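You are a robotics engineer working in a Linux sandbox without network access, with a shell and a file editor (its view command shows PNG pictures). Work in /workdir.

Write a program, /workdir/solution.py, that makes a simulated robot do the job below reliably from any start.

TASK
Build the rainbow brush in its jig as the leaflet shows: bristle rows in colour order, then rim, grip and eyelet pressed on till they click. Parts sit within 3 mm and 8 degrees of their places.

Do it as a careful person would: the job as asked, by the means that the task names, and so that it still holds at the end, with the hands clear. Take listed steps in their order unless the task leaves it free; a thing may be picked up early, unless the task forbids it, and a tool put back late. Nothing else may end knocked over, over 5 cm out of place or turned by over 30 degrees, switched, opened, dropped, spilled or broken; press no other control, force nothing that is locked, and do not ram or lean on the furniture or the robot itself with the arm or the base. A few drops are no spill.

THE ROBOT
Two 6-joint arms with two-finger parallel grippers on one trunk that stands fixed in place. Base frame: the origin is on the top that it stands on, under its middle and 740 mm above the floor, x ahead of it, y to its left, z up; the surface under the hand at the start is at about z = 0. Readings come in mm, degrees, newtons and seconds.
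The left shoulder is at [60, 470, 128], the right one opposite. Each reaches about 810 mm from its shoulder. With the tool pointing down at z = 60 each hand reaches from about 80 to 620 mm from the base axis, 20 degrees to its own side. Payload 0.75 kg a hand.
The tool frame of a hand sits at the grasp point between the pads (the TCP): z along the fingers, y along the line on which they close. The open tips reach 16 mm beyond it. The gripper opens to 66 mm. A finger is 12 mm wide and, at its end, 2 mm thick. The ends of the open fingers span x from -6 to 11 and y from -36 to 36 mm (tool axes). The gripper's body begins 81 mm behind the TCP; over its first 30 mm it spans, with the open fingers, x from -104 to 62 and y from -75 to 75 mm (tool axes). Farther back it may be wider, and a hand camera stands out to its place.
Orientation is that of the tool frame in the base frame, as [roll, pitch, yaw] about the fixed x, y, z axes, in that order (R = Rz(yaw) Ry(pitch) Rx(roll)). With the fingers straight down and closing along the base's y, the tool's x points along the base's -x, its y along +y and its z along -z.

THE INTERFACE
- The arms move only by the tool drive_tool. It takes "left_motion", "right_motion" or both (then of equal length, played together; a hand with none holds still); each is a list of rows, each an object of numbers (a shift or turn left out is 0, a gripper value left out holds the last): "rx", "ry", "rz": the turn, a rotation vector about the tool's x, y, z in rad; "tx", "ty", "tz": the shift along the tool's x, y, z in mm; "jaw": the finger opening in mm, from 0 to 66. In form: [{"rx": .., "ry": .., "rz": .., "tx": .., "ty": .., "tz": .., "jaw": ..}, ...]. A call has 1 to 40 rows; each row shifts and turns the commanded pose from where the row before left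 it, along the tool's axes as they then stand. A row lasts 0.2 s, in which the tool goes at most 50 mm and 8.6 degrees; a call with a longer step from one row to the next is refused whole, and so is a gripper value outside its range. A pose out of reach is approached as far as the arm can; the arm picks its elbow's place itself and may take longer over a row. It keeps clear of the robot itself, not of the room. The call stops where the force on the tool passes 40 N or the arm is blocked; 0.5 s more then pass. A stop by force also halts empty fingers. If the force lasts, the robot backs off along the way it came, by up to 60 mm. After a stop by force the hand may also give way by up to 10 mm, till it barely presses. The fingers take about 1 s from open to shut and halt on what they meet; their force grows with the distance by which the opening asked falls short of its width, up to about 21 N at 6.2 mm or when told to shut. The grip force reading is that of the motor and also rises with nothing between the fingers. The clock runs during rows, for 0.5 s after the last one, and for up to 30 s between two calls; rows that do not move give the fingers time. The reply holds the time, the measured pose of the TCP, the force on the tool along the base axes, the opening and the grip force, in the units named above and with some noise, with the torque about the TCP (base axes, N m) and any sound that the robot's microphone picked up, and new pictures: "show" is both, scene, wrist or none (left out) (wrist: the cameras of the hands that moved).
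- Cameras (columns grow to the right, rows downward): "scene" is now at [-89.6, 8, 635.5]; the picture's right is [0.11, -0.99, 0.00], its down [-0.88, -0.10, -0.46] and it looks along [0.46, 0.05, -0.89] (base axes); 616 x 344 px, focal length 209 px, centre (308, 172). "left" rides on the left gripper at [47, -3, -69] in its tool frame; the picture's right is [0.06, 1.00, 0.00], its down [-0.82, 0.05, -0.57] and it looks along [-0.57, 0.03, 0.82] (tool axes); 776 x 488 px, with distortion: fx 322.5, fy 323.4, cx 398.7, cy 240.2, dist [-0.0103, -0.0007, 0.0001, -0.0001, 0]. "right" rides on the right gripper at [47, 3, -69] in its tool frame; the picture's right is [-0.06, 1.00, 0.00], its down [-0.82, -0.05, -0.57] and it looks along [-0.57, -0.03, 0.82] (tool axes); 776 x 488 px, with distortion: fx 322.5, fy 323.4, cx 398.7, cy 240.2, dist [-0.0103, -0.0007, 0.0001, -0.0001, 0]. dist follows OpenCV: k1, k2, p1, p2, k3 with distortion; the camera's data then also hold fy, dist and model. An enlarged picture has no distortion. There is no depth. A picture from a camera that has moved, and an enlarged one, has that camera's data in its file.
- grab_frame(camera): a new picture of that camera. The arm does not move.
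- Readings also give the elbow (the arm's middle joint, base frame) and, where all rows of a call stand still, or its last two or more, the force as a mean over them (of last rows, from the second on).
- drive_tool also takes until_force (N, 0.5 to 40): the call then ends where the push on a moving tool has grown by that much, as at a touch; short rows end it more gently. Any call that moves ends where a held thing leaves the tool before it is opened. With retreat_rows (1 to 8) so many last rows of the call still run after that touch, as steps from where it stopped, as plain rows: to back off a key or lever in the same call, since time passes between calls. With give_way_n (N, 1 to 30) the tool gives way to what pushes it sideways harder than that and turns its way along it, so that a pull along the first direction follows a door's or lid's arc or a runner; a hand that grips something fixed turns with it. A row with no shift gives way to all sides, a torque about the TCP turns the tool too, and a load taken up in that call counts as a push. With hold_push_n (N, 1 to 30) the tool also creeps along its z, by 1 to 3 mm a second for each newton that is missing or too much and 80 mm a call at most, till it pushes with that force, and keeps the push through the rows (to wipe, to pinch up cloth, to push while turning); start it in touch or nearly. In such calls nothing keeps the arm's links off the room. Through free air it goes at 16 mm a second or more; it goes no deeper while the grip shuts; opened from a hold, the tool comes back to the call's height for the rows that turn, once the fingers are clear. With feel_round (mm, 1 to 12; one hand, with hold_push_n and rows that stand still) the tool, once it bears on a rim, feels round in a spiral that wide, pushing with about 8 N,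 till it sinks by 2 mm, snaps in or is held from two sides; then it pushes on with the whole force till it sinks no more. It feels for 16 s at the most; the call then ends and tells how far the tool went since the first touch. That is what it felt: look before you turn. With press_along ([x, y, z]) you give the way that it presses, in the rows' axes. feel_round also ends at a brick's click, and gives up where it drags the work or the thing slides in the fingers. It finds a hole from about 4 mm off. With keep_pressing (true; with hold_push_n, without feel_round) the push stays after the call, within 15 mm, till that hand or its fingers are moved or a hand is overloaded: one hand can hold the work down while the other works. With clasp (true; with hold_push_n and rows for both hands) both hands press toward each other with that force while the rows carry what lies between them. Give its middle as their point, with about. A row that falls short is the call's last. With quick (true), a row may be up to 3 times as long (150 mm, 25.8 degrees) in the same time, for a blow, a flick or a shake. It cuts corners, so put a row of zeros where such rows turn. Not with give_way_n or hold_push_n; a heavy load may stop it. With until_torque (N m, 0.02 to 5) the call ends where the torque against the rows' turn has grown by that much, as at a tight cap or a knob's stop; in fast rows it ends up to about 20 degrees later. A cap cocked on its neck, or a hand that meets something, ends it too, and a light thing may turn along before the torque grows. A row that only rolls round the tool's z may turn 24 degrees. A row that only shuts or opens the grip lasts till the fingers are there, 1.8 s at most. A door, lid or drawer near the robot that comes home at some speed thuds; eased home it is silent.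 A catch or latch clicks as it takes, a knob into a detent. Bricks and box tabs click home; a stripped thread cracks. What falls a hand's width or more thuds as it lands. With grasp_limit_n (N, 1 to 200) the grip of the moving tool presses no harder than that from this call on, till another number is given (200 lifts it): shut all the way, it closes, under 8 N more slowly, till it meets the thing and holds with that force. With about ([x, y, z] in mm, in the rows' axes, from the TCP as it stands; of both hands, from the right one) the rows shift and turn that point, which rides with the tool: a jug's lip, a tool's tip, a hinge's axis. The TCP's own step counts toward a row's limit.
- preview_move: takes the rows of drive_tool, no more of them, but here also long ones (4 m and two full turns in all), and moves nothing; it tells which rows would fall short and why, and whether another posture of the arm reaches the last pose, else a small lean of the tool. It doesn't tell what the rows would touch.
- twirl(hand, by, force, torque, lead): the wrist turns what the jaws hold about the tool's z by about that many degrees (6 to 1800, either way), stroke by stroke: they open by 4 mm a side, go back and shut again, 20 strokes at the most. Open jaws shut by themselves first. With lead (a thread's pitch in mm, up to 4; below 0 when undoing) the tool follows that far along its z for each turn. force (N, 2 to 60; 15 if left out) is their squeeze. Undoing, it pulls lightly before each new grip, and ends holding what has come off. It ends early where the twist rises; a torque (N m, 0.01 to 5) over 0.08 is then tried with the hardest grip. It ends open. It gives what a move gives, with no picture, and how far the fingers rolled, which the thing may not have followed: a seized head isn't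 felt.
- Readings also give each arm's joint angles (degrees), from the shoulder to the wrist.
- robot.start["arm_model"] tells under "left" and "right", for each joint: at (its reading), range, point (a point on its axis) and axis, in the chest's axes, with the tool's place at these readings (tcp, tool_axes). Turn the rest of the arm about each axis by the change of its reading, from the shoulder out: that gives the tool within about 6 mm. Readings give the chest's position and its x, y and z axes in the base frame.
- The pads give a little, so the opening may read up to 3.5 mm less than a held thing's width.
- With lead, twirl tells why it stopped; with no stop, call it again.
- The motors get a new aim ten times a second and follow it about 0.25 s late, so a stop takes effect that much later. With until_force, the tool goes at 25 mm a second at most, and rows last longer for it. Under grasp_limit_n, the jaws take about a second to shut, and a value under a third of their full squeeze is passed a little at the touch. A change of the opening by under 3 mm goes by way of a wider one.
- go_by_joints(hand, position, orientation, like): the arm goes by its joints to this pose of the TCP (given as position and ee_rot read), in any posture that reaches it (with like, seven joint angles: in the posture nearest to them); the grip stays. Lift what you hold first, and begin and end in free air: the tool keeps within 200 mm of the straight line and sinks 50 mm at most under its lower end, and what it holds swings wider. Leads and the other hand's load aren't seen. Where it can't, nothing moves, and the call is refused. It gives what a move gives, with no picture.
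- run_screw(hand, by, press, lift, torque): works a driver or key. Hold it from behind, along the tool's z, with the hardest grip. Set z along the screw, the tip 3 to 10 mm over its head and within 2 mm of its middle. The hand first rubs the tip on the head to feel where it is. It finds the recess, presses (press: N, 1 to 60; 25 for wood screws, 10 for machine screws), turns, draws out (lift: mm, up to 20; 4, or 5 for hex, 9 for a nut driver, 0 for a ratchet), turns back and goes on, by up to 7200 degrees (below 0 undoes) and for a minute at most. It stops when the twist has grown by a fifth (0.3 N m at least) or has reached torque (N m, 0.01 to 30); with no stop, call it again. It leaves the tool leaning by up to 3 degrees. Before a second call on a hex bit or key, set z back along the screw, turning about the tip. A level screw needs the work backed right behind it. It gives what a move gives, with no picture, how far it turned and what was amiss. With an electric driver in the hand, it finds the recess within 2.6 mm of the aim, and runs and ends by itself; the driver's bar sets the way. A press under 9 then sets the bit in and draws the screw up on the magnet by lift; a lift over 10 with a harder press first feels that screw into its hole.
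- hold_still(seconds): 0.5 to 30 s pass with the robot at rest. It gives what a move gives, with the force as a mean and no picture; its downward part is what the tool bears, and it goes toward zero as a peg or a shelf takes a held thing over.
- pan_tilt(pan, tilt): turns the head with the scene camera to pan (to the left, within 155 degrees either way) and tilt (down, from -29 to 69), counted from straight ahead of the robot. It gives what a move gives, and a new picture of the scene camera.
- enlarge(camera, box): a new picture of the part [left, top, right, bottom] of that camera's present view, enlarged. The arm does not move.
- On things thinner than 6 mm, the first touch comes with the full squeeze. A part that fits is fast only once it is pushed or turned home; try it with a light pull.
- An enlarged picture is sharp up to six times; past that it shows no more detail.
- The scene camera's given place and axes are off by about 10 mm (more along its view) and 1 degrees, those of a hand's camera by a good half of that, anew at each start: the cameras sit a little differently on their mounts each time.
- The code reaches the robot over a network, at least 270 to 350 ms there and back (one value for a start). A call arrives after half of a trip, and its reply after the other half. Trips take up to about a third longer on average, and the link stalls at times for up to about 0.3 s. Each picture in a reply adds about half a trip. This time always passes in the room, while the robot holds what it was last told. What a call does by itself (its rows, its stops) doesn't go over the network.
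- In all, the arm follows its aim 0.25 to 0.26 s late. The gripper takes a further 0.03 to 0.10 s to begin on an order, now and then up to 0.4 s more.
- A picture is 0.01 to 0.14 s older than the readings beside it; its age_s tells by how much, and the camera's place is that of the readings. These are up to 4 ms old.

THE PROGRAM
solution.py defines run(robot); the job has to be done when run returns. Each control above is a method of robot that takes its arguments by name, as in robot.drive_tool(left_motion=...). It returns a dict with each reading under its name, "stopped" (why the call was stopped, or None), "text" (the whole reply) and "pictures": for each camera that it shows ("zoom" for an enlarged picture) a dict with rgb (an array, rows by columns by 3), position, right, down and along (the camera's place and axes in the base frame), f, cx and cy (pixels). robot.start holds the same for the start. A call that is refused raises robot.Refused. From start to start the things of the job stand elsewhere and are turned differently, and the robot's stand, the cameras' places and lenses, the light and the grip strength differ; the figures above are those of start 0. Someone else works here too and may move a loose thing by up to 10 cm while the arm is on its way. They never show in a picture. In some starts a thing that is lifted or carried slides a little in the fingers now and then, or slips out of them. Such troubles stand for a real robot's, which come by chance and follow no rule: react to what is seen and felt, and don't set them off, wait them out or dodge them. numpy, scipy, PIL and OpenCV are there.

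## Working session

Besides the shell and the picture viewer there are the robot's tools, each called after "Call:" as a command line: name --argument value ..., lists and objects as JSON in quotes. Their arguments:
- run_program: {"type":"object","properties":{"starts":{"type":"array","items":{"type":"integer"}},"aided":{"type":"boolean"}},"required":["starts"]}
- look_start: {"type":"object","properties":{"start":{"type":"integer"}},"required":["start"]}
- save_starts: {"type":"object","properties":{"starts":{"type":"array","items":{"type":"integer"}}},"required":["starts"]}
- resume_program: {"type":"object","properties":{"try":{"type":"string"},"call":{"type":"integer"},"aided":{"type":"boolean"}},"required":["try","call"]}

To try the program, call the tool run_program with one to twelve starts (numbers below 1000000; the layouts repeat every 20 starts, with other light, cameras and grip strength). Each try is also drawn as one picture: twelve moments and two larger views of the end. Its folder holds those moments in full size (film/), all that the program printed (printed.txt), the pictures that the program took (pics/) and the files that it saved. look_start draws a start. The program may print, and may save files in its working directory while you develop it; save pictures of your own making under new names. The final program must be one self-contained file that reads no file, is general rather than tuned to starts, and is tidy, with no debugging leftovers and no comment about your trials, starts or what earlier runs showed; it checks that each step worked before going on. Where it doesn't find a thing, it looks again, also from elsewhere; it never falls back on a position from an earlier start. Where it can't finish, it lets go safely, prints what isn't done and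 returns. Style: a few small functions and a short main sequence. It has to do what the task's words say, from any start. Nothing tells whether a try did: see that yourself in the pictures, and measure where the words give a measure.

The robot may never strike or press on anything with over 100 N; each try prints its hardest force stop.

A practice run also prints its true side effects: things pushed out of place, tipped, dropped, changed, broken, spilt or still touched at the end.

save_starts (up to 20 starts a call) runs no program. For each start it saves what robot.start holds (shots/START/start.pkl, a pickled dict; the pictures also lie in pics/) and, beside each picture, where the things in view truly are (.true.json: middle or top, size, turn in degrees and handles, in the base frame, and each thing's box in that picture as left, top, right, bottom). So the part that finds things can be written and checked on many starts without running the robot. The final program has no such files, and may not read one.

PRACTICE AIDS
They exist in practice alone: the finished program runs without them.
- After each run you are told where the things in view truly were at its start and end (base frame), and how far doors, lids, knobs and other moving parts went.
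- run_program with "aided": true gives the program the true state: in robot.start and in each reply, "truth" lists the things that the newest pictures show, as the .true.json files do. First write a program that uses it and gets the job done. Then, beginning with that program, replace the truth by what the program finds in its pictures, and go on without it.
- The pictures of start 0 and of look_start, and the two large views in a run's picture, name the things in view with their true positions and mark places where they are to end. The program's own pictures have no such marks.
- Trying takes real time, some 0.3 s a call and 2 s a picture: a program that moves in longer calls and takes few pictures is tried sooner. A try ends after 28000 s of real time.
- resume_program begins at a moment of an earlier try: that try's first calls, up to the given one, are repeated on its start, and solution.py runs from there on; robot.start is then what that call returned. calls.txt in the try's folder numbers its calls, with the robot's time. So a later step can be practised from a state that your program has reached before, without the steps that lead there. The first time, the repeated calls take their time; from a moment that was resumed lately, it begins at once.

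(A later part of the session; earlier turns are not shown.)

```bash
cd /workdir; python3 -c "
import json,pickle,glob
for s in range(20):
    T={}
    for c in ['scene','right','left']:
        for t in json.load(open(f'shots/{s}/pics/000_{c}.true.json'))['things']:
            T[t['name']]=t
    d=pickle.load(open(f'shots/{s}/start.pkl','rb'))
    print('==',s,d['left_position'],d['right_position'],d['head pan, tilt'],d['pictures']['scene']['position'],d['pictures']['scene']['f'],d['pictures']['left']['f'],d['pictures']['left']['cx'],d['pictures']['left']['cy'], d['chest position'])
    for n,t in T.items(): print('  ',n,t['centre'],t['size'],t['yaw'],t['tilt'],t['foot_top_z'], {k:v for k,v in t.items() if k not in ('name','centre','size','yaw','tilt','foot_top_z','box')} or '')
"; python3 -c "import pkgutil; print([m.name for m in pkgutil.iter_modules() if 'site-packages' in str(m.module_finder) or 'dist-packages' in str(m.module_finder)])"
```

```text
== 0 [283.1, 212.7, 283.2] [286.5, -8.7, 214.9] [6.5, 62.4] [-89.6   8.  635.5] 209.3 322.5 398.7 240.2 [-0.0, 0.0, 127.8]
   red bristle row [241.0, 36.0, 14.0] [9.0, 29.0, 28.0] 180.0 0 [0.0, 28.0] 
   orange bristle row [238.0, -242.0, 14.0] [9.0, 37.0, 28.0] 178.0 0 [0.0, 28.0] 
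   yellow bristle row [276.0, 296.0, 14.0] [9.0, 42.0, 28.0] 49.0 0 [0.0, 28.0] 
   green bristle row [453.0, -212.0, 14.0] [9.0, 44.0, 28.0] -57.0 0 [0.0, 28.0] 
   teal bristle row [271.0, -27.0, 14.0] [9.0, 42.0, 28.0] 146.0 0 [0.0, 28.0] 
   blue bristle row [484.0, -405.0, 14.0] [9.0, 37.0, 28.0] 165.0 0 [0.0, 28.0] 
   purple bristle row [336.0, 206.0, 14.0] [9.0, 29.0, 28.0] -51.0 0 [0.0, 28.0] 
   brush rim [134.0, -335.0, 5.0] [124.0, 58.0, 9.0] 134.0 0 [0.0, 9.0] 
   handle grip [493.0, 150.0, 6.0] [60.0, 15.0, 11.0] -155.0 0 [0.0, 11.0] 
   hanging eyelet [341.0, -295.0, 7.0] [18.0, 18.0, 14.0] 63.0 0 [0.0, 14.0] 
   brush body [370.0, -86.0, 16.0] [232.0, 58.0, 16.0] -90.0 0 [8.0, 24.0] 
   leaflet [616.0, -133.0, 133.0] [420.0, 193.0, 265.0] -96.0 0 [0.0, 265.0] 
   eyelet stand [335.0, -400.0, 5.0] [36.0, 36.0, 10.0] -90.0 0 [0.0, 10.0] 
== 1 [286.7, 208.9, 305.1] [331.4, -116.9, 215.5] [-7.3, 64.6] [-92.9  -8.6 632.7] 245.6 322.5 398.7 240.2 [-0.1, -0.0, 128.1]
   red bristle row [142.0, -16.0, 14.0] [9.0, 29.0, 28.0] -159.0 0 [0.0, 28.0] 
   orange bristle row [278.0, -386.0, 14.0] [9.0, 37.0, 28.0] 141.0 0 [0.0, 28.0] 
   yellow bristle row [433.0, 186.0, 14.0] [9.0, 42.0, 28.0] -65.0 0 [0.0, 28.0] 
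   green bristle row [545.0, -475.0, 14.0] [9.0, 44.0, 28.0] 103.0 0 [0.0, 28.0] 
   teal bristle row [494.0, 190.0, 14.0] [9.0, 42.0, 28.0] 161.0 0 [0.0, 28.0] 
   blue bristle row [418.0, -352.0, 14.0] [9.0, 37.0, 28.0] -70.0 0 [0.0, 28.0] 
   purple bristle row [515.0, -24.0, 14.0] [9.0, 29.0, 28.0] 62.0 0 [0.0, 28.0] 
   brush rim [224.0, -104.0, 5.0] [124.0, 58.0, 9.0] 94.0 0 [0.0, 9.0] 
   handle grip [190.0, 115.0, 6.0] [60.0, 15.0, 11.0] -13.0 0 [0.0, 11.0] 
   hanging eyelet [456.0, -161.0, 7.0] [18.0, 18.0, 14.0] -96.0 0 [0.0, 14.0] 
   brush body [370.0, -86.0, 16.0] [232.0, 58.0, 16.0] -90.0 0 [8.0, 24.0] 
   eyelet stand [335.0, -400.0, 5.0] [36.0, 36.0, 10.0] -90.0 0 [0.0, 10.0] 
   leaflet [663.0, 29.0, 133.0] [420.0, 193.0, 265.0] -91.0 0 [0.0, 265.0] 
== 2 [320.8, 362.2, 311.5] [286.9, 3.5, 215.0] [7.9, 60.1] [-86.7  10.2 638.3] 215.6 322.5 398.7 240.2 [0.1, 0.1, 127.7]
   red bristle row [165.0, 134.0, 14.0] [9.0, 29.0, 28.0] 99.0 0 [0.0, 28.0] 
   orange bristle row [516.0, -261.0, 14.0] [9.0, 37.0, 28.0] -26.0 0 [0.0, 28.0] 
   yellow bristle row [397.0, 382.0, 14.0] [9.0, 42.0, 28.0] 68.0 0 [0.0, 28.0] 
   green bristle row [392.0, -120.0, 14.0] [9.0, 44.0, 28.0] 45.0 0 [0.0, 28.0] 
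   teal bristle row [103.0, 19.0, 14.0] [9.0, 42.0, 28.0] 2.0 0 [0.0, 28.0] 
   blue bristle row [435.0, -31.0, 14.0] [9.0, 37.0, 28.0] 75.0 0 [0.0, 28.0] 
   purple bristle row [246.0, 452.0, 14.0] [9.0, 29.0, 28.0] 47.0 0 [0.0, 28.0] 
   brush rim [255.0, -153.0, 5.0] [124.0, 58.0, 9.0] 174.0 0 [0.0, 9.0] 
   handle grip [374.0, 184.0, 6.0] [60.0, 15.0, 11.0] -29.0 0 [0.0, 11.0] 
   hanging eyelet [281.0, -233.0, 7.0] [18.0, 18.0, 14.0] -31.0 0 [0.0, 14.0] 
   brush body [320.0, 14.0, 16.0] [232.0, 58.0, 16.0] -90.0 0 [8.0, 24.0] 
   leaflet [608.0, 59.0, 133.0] [420.0, 193.0, 265.0] -91.0 0 [0.0, 265.0] 
   eyelet stand [285.0, -300.0, 5.0] [36.0, 36.0, 10.0] -90.0 0 [0.0, 10.0] 
== 3 [352.3, 283.8, 259.8] [288.0, 3.5, 216.5] [-14.6, 67.8] [-99.2 -16.  629.2] 233.8 322.5 398.7 240.2 [0.1, -0.0, 128.0]
   red bristle row [40.0, 189.0, 14.0] [9.0, 29.0, 28.0] 69.0 0 [0.0, 28.0] 
   orange bristle row [416.0, -116.0, 14.0] [9.0, 37.0, 28.0] 124.0 0 [0.0, 28.0] 
   yellow bristle row [164.0, 29.0, 14.0] [9.0, 42.0, 28.0] -40.0 0 [0.0, 28.0] 
   green bristle row [69.0, -103.0, 14.0] [9.0, 44.0, 28.0] -125.0 0 [0.0, 28.0] 
   teal bristle row [412.0, -55.0, 14.0] [9.0, 42.0, 28.0] -118.0 0 [0.0, 28.0] 
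   blue bristle row [203.0, -117.0, 14.0] [9.0, 37.0, 28.0] -58.0 0 [0.0, 28.0] 
   purple bristle row [371.0, 165.0, 14.0] [9.0, 29.0, 28.0] -154.0 0 [0.0, 28.0] 
   brush rim [218.0, -216.0, 5.0] [124.0, 58.0, 9.0] 2.0 0 [0.0, 9.0] 
   handle grip [114.0, 185.0, 6.0] [60.0, 15.0, 11.0] -31.0 0 [0.0, 11.0] 
   hanging eyelet [85.0, -57.0, 7.0] [18.0, 18.0, 14.0] 177.0 0 [0.0, 14.0] 
   brush body [320.0, -36.0, 16.0] [232.0, 58.0, 16.0] -90.0 0 [8.0, 24.0] 
   leaflet [597.0, -47.0, 133.0] [420.0, 193.0, 265.0] -93.0 0 [0.0, 265.0] 
   eyelet stand [285.0, -350.0, 5.0] [36.0, 36.0, 10.0] -90.0 0 [0.0, 10.0] 
== 4 [303.5, 289.1, 298.3] [350.4, -33.4, 214.4] [12.0, 66.2] [-96.2  13.5 630.9] 237.4 322.5 398.7 240.2 [0.1, 0.1, 128.0]
   red bristle row [288.0, 299.0, 14.0] [9.0, 29.0, 28.0] -21.0 0 [0.0, 28.0] 
   orange bristle row [296.0, -283.0, 14.0] [9.0, 37.0, 28.0] 52.0 0 [0.0, 28.0] 
   yellow bristle row [151.0, -57.0, 14.0] [9.0, 42.0, 28.0] -23.0 0 [0.0, 28.0] 
   green bristle row [290.0, -62.0, 14.0] [9.0, 44.0, 28.0] -123.0 0 [0.0, 28.0] 
   teal bristle row [499.0, 235.0, 14.0] [9.0, 42.0, 28.0] 169.0 0 [0.0, 28.0] 
   blue bristle row [204.0, -324.0, 14.0] [9.0, 37.0, 28.0] -50.0 0 [0.0, 28.0] 
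   purple bristle row [325.0, 239.0, 14.0] [9.0, 29.0, 28.0] 114.0 0 [0.0, 28.0] 
   brush rim [172.0, -165.0, 5.0] [124.0, 58.0, 9.0] 133.0 0 [0.0, 9.0] 
   handle grip [441.0, 106.0, 6.0] [60.0, 15.0, 11.0] -98.0 0 [0.0, 11.0] 
   hanging eyelet [523.0, -80.0, 7.0] [18.0, 18.0, 14.0] 100.0 0 [0.0, 14.0] 
   brush body [370.0, -86.0, 16.0] [232.0, 58.0, 16.0] -90.0 0 [8.0, 24.0] 
   leaflet [661.0, -33.0, 133.0] [420.0, 193.0, 265.0] -89.0 0 [0.0, 265.0] 
   eyelet stand [335.0, -400.0, 5.0] [36.0, 36.0, 10.0] -90.0 0 [0.0, 10.0] 
== 5 [279.4, 218.5, 305.0] [350.9, -31.5, 214.7] [-18.8, 64.6] [-95.9 -21.8 632.8] 258.4 322.5 398.7 240.2 [-0.0, 0.0, 128.2]
   red bristle row [246.0, 74.0, 14.0] [9.0, 29.0, 28.0] 142.0 0 [0.0, 28.0] 
   orange bristle row [457.0, -320.0, 14.0] [9.0, 37.0, 28.0] 119.0 0 [0.0, 28.0] 
   yellow bristle row [405.0, 282.0, 14.0] [9.0, 42.0, 28.0] -127.0 0 [0.0, 28.0] 
   green bristle row [447.0, -240.0, 14.0] [9.0, 44.0, 28.0] 16.0 0 [0.0, 28.0] 
   teal bristle row [256.0, 122.0, 14.0] [9.0, 42.0, 28.0] 83.0 0 [0.0, 28.0] 
   blue bristle row [410.0, -357.0, 14.0] [9.0, 37.0, 28.0] 153.0 0 [0.0, 28.0] 
   purple bristle row [322.0, 68.0, 14.0] [9.0, 29.0, 28.0] -134.0 0 [0.0, 28.0] 
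   brush rim [393.0, -497.0, 5.0] [124.0, 58.0, 9.0] -2.0 0 [0.0, 9.0] 
   handle grip [194.0, -38.0, 6.0] [60.0, 15.0, 11.0] 113.0 0 [0.0, 11.0] 
   hanging eyelet [193.0, -216.0, 7.0] [18.0, 18.0, 14.0] -32.0 0 [0.0, 14.0] 
   brush body [370.0, -86.0, 16.0] [232.0, 58.0, 16.0] -90.0 0 [8.0, 24.0] 
   leaflet [651.0, -111.0, 133.0] [420.0, 193.0, 265.0] -88.0 0 [0.0, 265.0] 
   eyelet stand [335.0, -400.0, 5.0] [36.0, 36.0, 10.0] -90.0 0 [0.0, 10.0] 
== 6 [387.7, 357.4, 283.6] [342.0, -80.0, 215.1] [-18.6, 51.7] [-79.7 -26.9 650. ] 264.4 322.5 398.7 240.2 [0.0, 0.0, 128.1]
   red bristle row [311.0, 169.0, 14.0] [9.0, 29.0, 28.0] -149.0 0 [0.0, 28.0] 
   orange bristle row [453.0, -25.0, 14.0] [9.0, 37.0, 28.0] 110.0 0 [0.0, 28.0] 
   yellow bristle row [205.0, 114.0, 14.0] [9.0, 42.0, 28.0] 162.0 0 [0.0, 28.0] 
   green bristle row [470.0, -202.0, 14.0] [9.0, 44.0, 28.0] -120.0 0 [0.0, 28.0] 
   teal bristle row [228.0, 46.0, 14.0] [9.0, 42.0, 28.0] -115.0 0 [0.0, 28.0] 
   blue bristle row [530.0, -425.0, 14.0] [9.0, 37.0, 28.0] -117.0 0 [0.0, 28.0] 
   purple bristle row [408.0, 201.0, 14.0] [9.0, 29.0, 28.0] 133.0 0 [0.0, 28.0] 
   brush rim [259.0, -176.0, 5.0] [124.0, 58.0, 9.0] -97.0 0 [0.0, 9.0] 
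   handle grip [408.0, 105.0, 6.0] [60.0, 15.0, 11.0] 68.0 0 [0.0, 11.0] 
   hanging eyelet [393.0, -323.0, 7.0] [18.0, 18.0, 14.0] -96.0 0 [0.0, 14.0] 
   brush body [370.0, -86.0, 16.0] [232.0, 58.0, 16.0] -90.0 0 [8.0, 24.0] 
   leaflet [651.0, -15.0, 133.0] [420.0, 193.0, 265.0] -90.0 0 [0.0, 265.0] 
   eyelet stand [335.0, -400.0, 5.0] [36.0, 36.0, 10.0] -90.0 0 [0.0, 10.0] 
== 7 [365.2, 298.5, 217.6] [349.9, -32.5, 214.2] [-18.8, 60.9] [-91.  -23.5 637.3] 281.6 322.5 398.7 240.2 [0.0, -0.2, 127.9]
   red bristle row [292.0, 227.0, 14.0] [9.0, 29.0, 28.0] -140.0 0 [0.0, 28.0] 
   orange bristle row [329.0, -255.0, 14.0] [9.0, 37.0, 28.0] -107.0 0 [0.0, 28.0] 
   yellow bristle row [52.0, 84.0, 14.0] [9.0, 42.0, 28.0] 4.0 0 [0.0, 28.0] 
   green bristle row [137.0, -318.0, 14.0] [9.0, 44.0, 28.0] -69.0 0 [0.0, 28.0] 
   teal bristle row [240.0, 135.0, 14.0] [9.0, 42.0, 28.0] -167.0 0 [0.0, 28.0] 
   blue bristle row [191.0, -85.0, 14.0] [9.0, 37.0, 28.0] 30.0 0 [0.0, 28.0] 
   purple bristle row [96.0, 24.0, 14.0] [9.0, 29.0, 28.0] -4.0 0 [0.0, 28.0] 
   brush rim [128.0, -218.0, 5.0] [124.0, 58.0, 9.0] 100.0 0 [0.0, 9.0] 
   handle grip [261.0, 27.0, 6.0] [60.0, 15.0, 11.0] 92.0 0 [0.0, 11.0] 
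   hanging eyelet [133.0, -51.0, 7.0] [18.0, 18.0, 14.0] 50.0 0 [0.0, 14.0] 
   brush body [320.0, -36.0, 16.0] [232.0, 58.0, 16.0] -90.0 0 [8.0, 24.0] 
   leaflet [551.0, -28.0, 133.0] [420.0, 193.0, 265.0] -105.0 0 [0.0, 265.0] 
   eyelet stand [285.0, -350.0, 5.0] [36.0, 36.0, 10.0] -90.0 0 [0.0, 10.0] 
== 8 [396.8, 320.7, 217.7] [340.3, -86.5, 215.1] [-21.7, 56.7] [-86.9 -29.1 642.9] 225.9 322.5 398.7 240.2 [0.1, 0.0, 127.9]
   red bristle row [113.0, 80.0, 14.0] [9.0, 29.0, 28.0] -52.0 0 [0.0, 28.0] 
   orange bristle row [350.0, -20.0, 14.0] [9.0, 37.0, 28.0] 58.0 0 [0.0, 28.0] 
   yellow bristle row [498.0, 291.0, 14.0] [9.0, 42.0, 28.0] 71.0 0 [0.0, 28.0] 
   green bristle row [138.0, -140.0, 14.0] [9.0, 44.0, 28.0] -106.0 0 [0.0, 28.0] 
   teal bristle row [600.0, 223.0, 14.0] [9.0, 42.0, 28.0] -172.0 0 [0.0, 28.0] 
   blue bristle row [495.0, -17.0, 14.0] [9.0, 37.0, 28.0] 169.0 0 [0.0, 28.0] 
   purple bristle row [424.0, 117.0, 14.0] [9.0, 29.0, 28.0] -97.0 0 [0.0, 28.0] 
   brush rim [532.0, -462.0, 5.0] [124.0, 58.0, 9.0] -153.0 0 [0.0, 9.0] 
   handle grip [250.0, -88.0, 6.0] [60.0, 15.0, 11.0] 54.0 0 [0.0, 11.0] 
   brush body [420.0, -36.0, 16.0] [232.0, 58.0, 16.0] -90.0 0 [8.0, 24.0] 
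   eyelet stand [385.0, -350.0, 5.0] [36.0, 36.0, 10.0] -90.0 0 [0.0, 10.0] 
   leaflet [685.0, -40.0, 133.0] [420.0, 193.0, 265.0] -95.0 0 [0.0, 265.0] 
== 9 [352.9, 224.6, 217.1] [345.7, -61.8, 214.9] [-16.9, 61.4] [-90.9 -21.  636.7] 220.0 322.5 398.7 240.2 [-0.2, 0.0, 128.1]
   red bristle row [154.0, -22.0, 14.0] [9.0, 29.0, 28.0] 68.0 0 [0.0, 28.0] 
   orange bristle row [458.0, -427.0, 14.0] [9.0, 37.0, 28.0] 81.0 0 [0.0, 28.0] 
   yellow bristle row [479.0, 268.0, 14.0] [9.0, 42.0, 28.0] 19.0 0 [0.0, 28.0] 
   green bristle row [347.0, -354.0, 14.0] [9.0, 44.0, 28.0] -79.0 0 [0.0, 28.0] 
   teal bristle row [303.0, -14.0, 14.0] [9.0, 42.0, 28.0] -33.0 0 [0.0, 28.0] 
   blue bristle row [166.0, -139.0, 14.0] [9.0, 37.0, 28.0] -43.0 0 [0.0, 28.0] 
   purple bristle row [269.0, 182.0, 14.0] [9.0, 29.0, 28.0] -114.0 0 [0.0, 28.0] 
   brush rim [249.0, -371.0, 5.0] [124.0, 58.0, 9.0] -80.0 0 [0.0, 9.0] 
   handle grip [448.0, 0.0, 6.0] [60.0, 15.0, 11.0] -69.0 0 [0.0, 11.0] 
   hanging eyelet [276.0, -278.0, 7.0] [18.0, 18.0, 14.0] -158.0 0 [0.0, 14.0] 
   brush body [370.0, -86.0, 16.0] [232.0, 58.0, 16.0] -90.0 0 [8.0, 24.0] 
   leaflet [649.0, -7.0, 133.0] [420.0, 193.0, 265.0] -90.0 0 [0.0, 265.0] 
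   eyelet stand [335.0, -400.0, 5.0] [36.0, 36.0, 10.0] -90.0 0 [0.0, 10.0] 
== 10 [280.9, 216.8, 303.2] [348.1, -43.8, 214.4] [-2.7, 63.7] [-91.2  -3.2 633.8] 277.1 322.5 398.7 240.2 [0.0, 0.0, 128.1]
   red bristle row [232.0, 150.0, 14.0] [9.0, 29.0, 28.0] -25.0 0 [0.0, 28.0] 
   orange bristle row [428.0, -47.0, 14.0] [9.0, 37.0, 28.0] 95.0 0 [0.0, 28.0] 
   yellow bristle row [244.0, 85.0, 14.0] [9.0, 42.0, 28.0] -7.0 0 [0.0, 28.0] 
   green bristle row [404.0, -395.0, 14.0] [9.0, 44.0, 28.0] 0.0 0 [0.0, 28.0] 
   teal bristle row [167.0, 30.0, 14.0] [9.0, 42.0, 28.0] 65.0 0 [0.0, 28.0] 
   blue bristle row [331.0, -210.0, 14.0] [9.0, 37.0, 28.0] 96.0 0 [0.0, 28.0] 
   purple bristle row [423.0, 38.0, 14.0] [9.0, 29.0, 28.0] 16.0 0 [0.0, 28.0] 
   brush rim [189.0, -114.0, 5.0] [124.0, 58.0, 9.0] -128.0 0 [0.0, 9.0] 
   handle grip [374.0, 297.0, 6.0] [60.0, 15.0, 11.0] 29.0 0 [0.0, 11.0] 
   hanging eyelet [275.0, -272.0, 7.0] [18.0, 18.0, 14.0] 89.0 0 [0.0, 14.0] 
   brush body [320.0, -36.0, 16.0] [232.0, 58.0, 16.0] -90.0 0 [8.0, 24.0] 
   leaflet [588.0, 36.0, 133.0] [420.0, 193.0, 265.0] -97.0 0 [0.0, 265.0] 
   eyelet stand [285.0, -350.0, 5.0] [36.0, 36.0, 10.0] -90.0 0 [0.0, 10.0] 
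== 11 [284.4, 211.1, 292.0] [336.8, -99.4, 215.5] [-21.3, 67.9] [-101.5  -22.7  629.1] 236.3 322.5 398.7 240.2 [-0.1, -0.1, 127.9]
   red bristle row [228.0, -142.0, 14.0] [9.0, 29.0, 28.0] -4.0 0 [0.0, 28.0] 
   orange bristle row [26.0, -150.0, 14.0] [9.0, 37.0, 28.0] 44.0 0 [0.0, 28.0] 
   yellow bristle row [247.0, 122.0, 14.0] [9.0, 42.0, 28.0] 76.0 0 [0.0, 28.0] 
   green bristle row [25.0, -261.0, 14.0] [9.0, 44.0, 28.0] -97.0 0 [0.0, 28.0] 
   teal bristle row [131.0, 218.0, 14.0] [9.0, 42.0, 28.0] 160.0 0 [0.0, 28.0] 
   blue bristle row [298.0, -328.0, 14.0] [9.0, 37.0, 28.0] -109.0 0 [0.0, 28.0] 
   purple bristle row [185.0, 85.0, 14.0] [9.0, 29.0, 28.0] 143.0 0 [0.0, 28.0] 
   brush rim [-60.0, -361.0, 5.0] [124.0, 58.0, 9.0] 106.0 0 [0.0, 9.0] 
   handle grip [249.0, 34.0, 6.0] [60.0, 15.0, 11.0] -153.0 0 [0.0, 11.0] 
   hanging eyelet [112.0, -322.0, 7.0] [18.0, 18.0, 14.0] -100.0 0 [0.0, 14.0] 
   leaflet [450.0, -129.0, 133.0] [420.0, 193.0, 265.0] -89.0 0 [0.0, 265.0] 
   brush body [170.0, -86.0, 16.0] [232.0, 58.0, 16.0] -90.0 0 [8.0, 24.0] 
   eyelet stand [135.0, -400.0, 5.0] [36.0, 36.0, 10.0] -90.0 0 [0.0, 10.0] 
== 12 [376.6, 378.2, 265.8] [394.9, -470.0, 202.4] [-24.6, 68.8] [-104.2  -25.6  628.2] 264.5 322.5 398.7 240.2 [-0.1, -0.0, 127.8]
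   red bristle row [249.0, 169.0, 14.0] [9.0, 29.0, 28.0] -22.0 0 [0.0, 28.0] 
   orange bristle row [50.0, -90.0, 14.0] [9.0, 37.0, 28.0] -137.0 0 [0.0, 28.0] 
   yellow bristle row [261.0, 96.0, 14.0] [9.0, 42.0, 28.0] -55.0 0 [0.0, 28.0] 
   green bristle row [142.0, -116.0, 14.0] [9.0, 44.0, 28.0] 85.0 0 [0.0, 28.0] 
   teal bristle row [142.0, 293.0, 14.0] [9.0, 42.0, 28.0] 108.0 0 [0.0, 28.0] 
   blue bristle row [168.0, -258.0, 14.0] [9.0, 37.0, 28.0] 22.0 0 [0.0, 28.0] 
   purple bristle row [284.0, -96.0, 14.0] [9.0, 29.0, 28.0] 116.0 0 [0.0, 28.0] 
   brush rim [-16.0, -276.0, 5.0] [124.0, 58.0, 9.0] 135.0 0 [0.0, 9.0] 
   handle grip [131.0, 213.0, 6.0] [60.0, 15.0, 11.0] 0.0 0 [0.0, 11.0] 
   hanging eyelet [134.0, -12.0, 7.0] [18.0, 18.0, 14.0] -43.0 0 [0.0, 14.0] 
   eyelet stand [185.0, -400.0, 5.0] [36.0, 36.0, 10.0] -90.0 0 [0.0, 10.0] 
   leaflet [453.0, 67.0, 133.0] [420.0, 193.0, 265.0] -93.0 0 [0.0, 265.0] 
   brush body [220.0, -86.0, 16.0] [232.0, 58.0, 16.0] -90.0 0 [8.0, 24.0] 
== 13 [279.3, 312.3, 342.9] [287.8, -2.7, 215.1] [0.1, 68.2] [-9.780e+01  1.000e-01  6.287e+02] 223.6 322.5 398.7 240.2 [0.1, -0.0, 127.9]
   red bristle row [247.0, 11.0, 14.0] [9.0, 29.0, 28.0] -27.0 0 [0.0, 28.0] 
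   orange bristle row [99.0, -156.0, 14.0] [9.0, 37.0, 28.0] 165.0 0 [0.0, 28.0] 
   yellow bristle row [213.0, 94.0, 14.0] [9.0, 42.0, 28.0] -17.0 0 [0.0, 28.0] 
   green bristle row [344.0, -351.0, 14.0] [9.0, 44.0, 28.0] -5.0 0 [0.0, 28.0] 
   teal bristle row [51.0, 91.0, 14.0] [9.0, 42.0, 28.0] 134.0 0 [0.0, 28.0] 
   blue bristle row [2.0, -79.0, 14.0] [9.0, 37.0, 28.0] -152.0 0 [0.0, 28.0] 
   purple bristle row [255.0, 348.0, 14.0] [9.0, 29.0, 28.0] -80.0 0 [0.0, 28.0] 
   brush rim [138.0, -321.0, 5.0] [124.0, 58.0, 9.0] 170.0 0 [0.0, 9.0] 
   handle grip [91.0, -4.0, 6.0] [60.0, 15.0, 11.0] 172.0 0 [0.0, 11.0] 
   hanging eyelet [6.0, -327.0, 7.0] [18.0, 18.0, 14.0] 169.0 0 [0.0, 14.0] 
   leaflet [390.0, 2.0, 133.0] [420.0, 193.0, 265.0] -88.0 0 [0.0, 265.0] 
   brush body [170.0, -86.0, 16.0] [232.0, 58.0, 16.0] -90.0 0 [8.0, 24.0] 
== 14 [312.6, 456.8, 279.3] [395.0, -469.6, 202.3] [-0.9, 58.7] [-84.1  -1.2 640.1] 227.3 322.5 398.7 240.2 [-0.0, 0.1, 128.1]
   red bristle row [314.0, 170.0, 14.0] [9.0, 29.0, 28.0] 73.0 0 [0.0, 28.0] 
   orange bristle row [215.0, 78.0, 14.0] [9.0, 37.0, 28.0] 170.0 0 [0.0, 28.0] 
   yellow bristle row [271.0, 412.0, 14.0] [9.0, 42.0, 28.0] -136.0 0 [0.0, 28.0] 
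   green bristle row [183.0, -368.0, 14.0] [9.0, 44.0, 28.0] 85.0 0 [0.0, 28.0] 
   teal bristle row [113.0, 269.0, 14.0] [9.0, 42.0, 28.0] -41.0 0 [0.0, 28.0] 
   blue bristle row [408.0, -126.0, 14.0] [9.0, 37.0, 28.0] 92.0 0 [0.0, 28.0] 
   purple bristle row [273.0, 284.0, 14.0] [9.0, 29.0, 28.0] 54.0 0 [0.0, 28.0] 
   brush rim [122.0, -198.0, 5.0] [124.0, 58.0, 9.0] -99.0 0 [0.0, 9.0] 
   handle grip [218.0, -34.0, 6.0] [60.0, 15.0, 11.0] -96.0 0 [0.0, 11.0] 
   eyelet stand [285.0, -300.0, 5.0] [36.0, 36.0, 10.0] -90.0 0 [0.0, 10.0] 
== 15 [269.2, 230.2, 327.9] [350.7, -30.6, 213.2] [-10.3, 56.5] [-82.4 -14.1 643.2] 247.7 322.5 398.7 240.2 [0.0, -0.0, 128.0]
   red bristle row [396.0, 339.0, 14.0] [9.0, 29.0, 28.0] 111.0 0 [0.0, 28.0] 
   orange bristle row [438.0, -41.0, 14.0] [9.0, 37.0, 28.0] 9.0 0 [0.0, 28.0] 
   yellow bristle row [229.0, -38.0, 14.0] [9.0, 42.0, 28.0] 73.0 0 [0.0, 28.0] 
   green bristle row [481.0, -417.0, 14.0] [9.0, 44.0, 28.0] -144.0 0 [0.0, 28.0] 
   teal bristle row [227.0, 15.0, 14.0] [9.0, 42.0, 28.0] 58.0 0 [0.0, 28.0] 
   blue bristle row [310.0, -346.0, 14.0] [9.0, 37.0, 28.0] 147.0 0 [0.0, 28.0] 
   purple bristle row [259.0, 101.0, 14.0] [9.0, 29.0, 28.0] 120.0 0 [0.0, 28.0] 
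   brush rim [272.0, -479.0, 5.0] [124.0, 58.0, 9.0] 168.0 0 [0.0, 9.0] 
   handle grip [408.0, 162.0, 6.0] [60.0, 15.0, 11.0] -105.0 0 [0.0, 11.0] 
   hanging eyelet [468.0, -202.0, 7.0] [18.0, 18.0, 14.0] -135.0 0 [0.0, 14.0] 
   brush body [370.0, -86.0, 16.0] [232.0, 58.0, 16.0] -90.0 0 [8.0, 24.0] 
   leaflet [645.0, -62.0, 133.0] [420.0, 193.0, 265.0] -91.0 0 [0.0, 265.0] 
   eyelet stand [335.0, -400.0, 5.0] [36.0, 36.0, 10.0] -90.0 0 [0.0, 10.0] 
== 16 [315.2, 159.1, 241.4] [336.2, -105.3, 239.9] [-24.3, 58.0] [-89.9 -31.6 641.1] 280.2 322.5 398.7 240.2 [-0.0, 0.2, 128.2]
   red bristle row [393.0, 64.0, 14.0] [9.0, 29.0, 28.0] 69.0 0 [0.0, 28.0] 
   orange bristle row [76.0, -285.0, 14.0] [9.0, 37.0, 28.0] -76.0 0 [0.0, 28.0] 
   yellow bristle row [363.0, 147.0, 14.0] [9.0, 42.0, 28.0] -114.0 0 [0.0, 28.0] 
   green bristle row [260.0, -359.0, 14.0] [9.0, 44.0, 28.0] 2.0 0 [0.0, 28.0] 
   teal bristle row [155.0, 92.0, 14.0] [9.0, 42.0, 28.0] 116.0 0 [0.0, 28.0] 
   blue bristle row [477.0, -155.0, 14.0] [9.0, 37.0, 28.0] 75.0 0 [0.0, 28.0] 
   purple bristle row [180.0, -21.0, 14.0] [9.0, 29.0, 28.0] -76.0 0 [0.0, 28.0] 
   brush rim [177.0, -196.0, 5.0] [124.0, 58.0, 9.0] -151.0 0 [0.0, 9.0] 
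   handle grip [161.0, -81.0, 6.0] [60.0, 15.0, 11.0] 62.0 0 [0.0, 11.0] 
   brush body [370.0, -86.0, 16.0] [232.0, 58.0, 16.0] -90.0 0 [8.0, 24.0] 
   leaflet [651.0, -44.0, 133.0] [420.0, 193.0, 265.0] -87.0 0 [0.0, 265.0] 
   eyelet stand [335.0, -400.0, 5.0] [36.0, 36.0, 10.0] -90.0 0 [0.0, 10.0] 
== 17 [381.3, 323.2, 250.9] [283.7, -44.0, 243.8] [3.8, 65.1] [-93.1   4.5 632.3] 238.3 322.5 398.7 240.2 [-0.1, -0.0, 128.0]
   red bristle row [407.0, 215.0, 14.0] [9.0, 29.0, 28.0] -154.0 0 [0.0, 28.0] 
   orange bristle row [127.0, -261.0, 14.0] [9.0, 37.0, 28.0] -175.0 0 [0.0, 28.0] 
   yellow bristle row [299.0, 58.0, 14.0] [9.0, 42.0, 28.0] -21.0 0 [0.0, 28.0] 
   green bristle row [325.0, -282.0, 14.0] [9.0, 44.0, 28.0] 77.0 0 [0.0, 28.0] 
   teal bristle row [208.0, 187.0, 14.0] [9.0, 42.0, 28.0] -138.0 0 [0.0, 28.0] 
   blue bristle row [313.0, -352.0, 14.0] [9.0, 37.0, 28.0] -28.0 0 [0.0, 28.0] 
   purple bristle row [141.0, 243.0, 14.0] [9.0, 29.0, 28.0] 62.0 0 [0.0, 28.0] 
   brush rim [265.0, -127.0, 5.0] [124.0, 58.0, 9.0] 64.0 0 [0.0, 9.0] 
   handle grip [82.0, -131.0, 6.0] [60.0, 15.0, 11.0] 62.0 0 [0.0, 11.0] 
   hanging eyelet [-31.0, -184.0, 7.0] [18.0, 18.0, 14.0] -82.0 0 [0.0, 14.0] 
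   leaflet [435.0, -36.0, 133.0] [420.0, 193.0, 265.0] -91.0 0 [0.0, 265.0] 
   brush body [170.0, -86.0, 16.0] [232.0, 58.0, 16.0] -90.0 0 [8.0, 24.0] 
== 18 [317.6, 153.4, 216.8] [319.2, -147.7, 216.6] [-6.8, 58.4] [-84.2  -9.  640.5] 246.4 322.5 398.7 240.2 [-0.1, 0.0, 128.0]
   red bristle row [541.0, 52.0, 14.0] [9.0, 29.0, 28.0] -121.0 0 [0.0, 28.0] 
   orange bristle row [324.0, -389.0, 14.0] [9.0, 37.0, 28.0] -12.0 0 [0.0, 28.0] 
   yellow bristle row [412.0, 143.0, 14.0] [9.0, 42.0, 28.0] -129.0 0 [0.0, 28.0] 
   green bristle row [208.0, -299.0, 14.0] [9.0, 44.0, 28.0] -94.0 0 [0.0, 28.0] 
   teal bristle row [253.0, 28.0, 14.0] [9.0, 42.0, 28.0] 79.0 0 [0.0, 28.0] 
   blue bristle row [523.0, -139.0, 14.0] [9.0, 37.0, 28.0] -21.0 0 [0.0, 28.0] 
   purple bristle row [505.0, 93.0, 14.0] [9.0, 29.0, 28.0] 149.0 0 [0.0, 28.0] 
   brush rim [252.0, -200.0, 5.0] [124.0, 58.0, 9.0] -120.0 0 [0.0, 9.0] 
   handle grip [357.0, -133.0, 6.0] [60.0, 15.0, 11.0] 85.0 0 [0.0, 11.0] 
   hanging eyelet [280.0, -370.0, 7.0] [18.0, 18.0, 14.0] -9.0 0 [0.0, 14.0] 
   brush body [420.0, -36.0, 16.0] [232.0, 58.0, 16.0] -90.0 0 [8.0, 24.0] 
   eyelet stand [385.0, -350.0, 5.0] [36.0, 36.0, 10.0] -90.0 0 [0.0, 10.0] 
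   leaflet [709.0, -37.0, 133.0] [420.0, 193.0, 265.0] -91.0 0 [0.0, 265.0] 
== 19 [354.9, 297.6, 217.6] [349.0, -38.9, 214.9] [-22.4, 61.2] [-92.9 -27.6 637. ] 280.7 322.5 398.7 240.2 [0.2, 0.0, 128.1]
   red bristle row [583.0, 206.0, 14.0] [9.0, 29.0, 28.0] -135.0 0 [0.0, 28.0] 
   orange bristle row [276.0, -366.0, 14.0] [9.0, 37.0, 28.0] -20.0 0 [0.0, 28.0] 
   yellow bristle row [247.0, 2.0, 14.0] [9.0, 42.0, 28.0] -101.0 0 [0.0, 28.0] 
   green bristle row [323.0, -255.0, 14.0] [9.0, 44.0, 28.0] -149.0 0 [0.0, 28.0] 
   teal bristle row [405.0, 147.0, 14.0] [9.0, 42.0, 28.0] -134.0 0 [0.0, 28.0] 
   blue bristle row [425.0, -433.0, 14.0] [9.0, 37.0, 28.0] -173.0 0 [0.0, 28.0] 
   purple bristle row [536.0, 203.0, 14.0] [9.0, 29.0, 28.0] -175.0 0 [0.0, 28.0] 
   brush rim [104.0, -180.0, 5.0] [124.0, 58.0, 9.0] 93.0 0 [0.0, 9.0] 
   handle grip [126.0, 100.0, 6.0] [60.0, 15.0, 11.0] 57.0 0 [0.0, 11.0] 
   brush body [370.0, -86.0, 16.0] [232.0, 58.0, 16.0] -90.0 0 [8.0, 24.0] 
   leaflet [603.0, -117.0, 133.0] [420.0, 193.0, 265.0] -83.0 0 [0.0, 265.0] 
   eyelet stand [335.0, -400.0, 5.0] [36.0, 36.0, 10.0] -90.0 0 [0.0, 10.0] 
['OpenGL', 'PIL', 'absl', 'etils', 'fsspec', 'glfw', 'importlib_resources', 'mujoco', 'numpy', 'scipy', 'typing_extensions', 'zipp']
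```

```bash
cd /workdir; mkdir -p v; python3 -c "
import cv2,numpy as np
for k in range(4):
    ims=[cv2.imread(f'shots/{s}/pics/000_scene.png') for s in range(k*6,min(20,k*6+6))]
    while len(ims)<6: ims.append(ims[0]*0)
    im=np.vstack([np.hstack(ims[i:i+2]) for i in (0,2,4)])
    cv2.imwrite(f'v/scene{k}.png',cv2.resize(im,None,fx=1.5,fy=1.5,interpolation=cv2.INTER_CUBIC))
"
```

```text
(no output)
```

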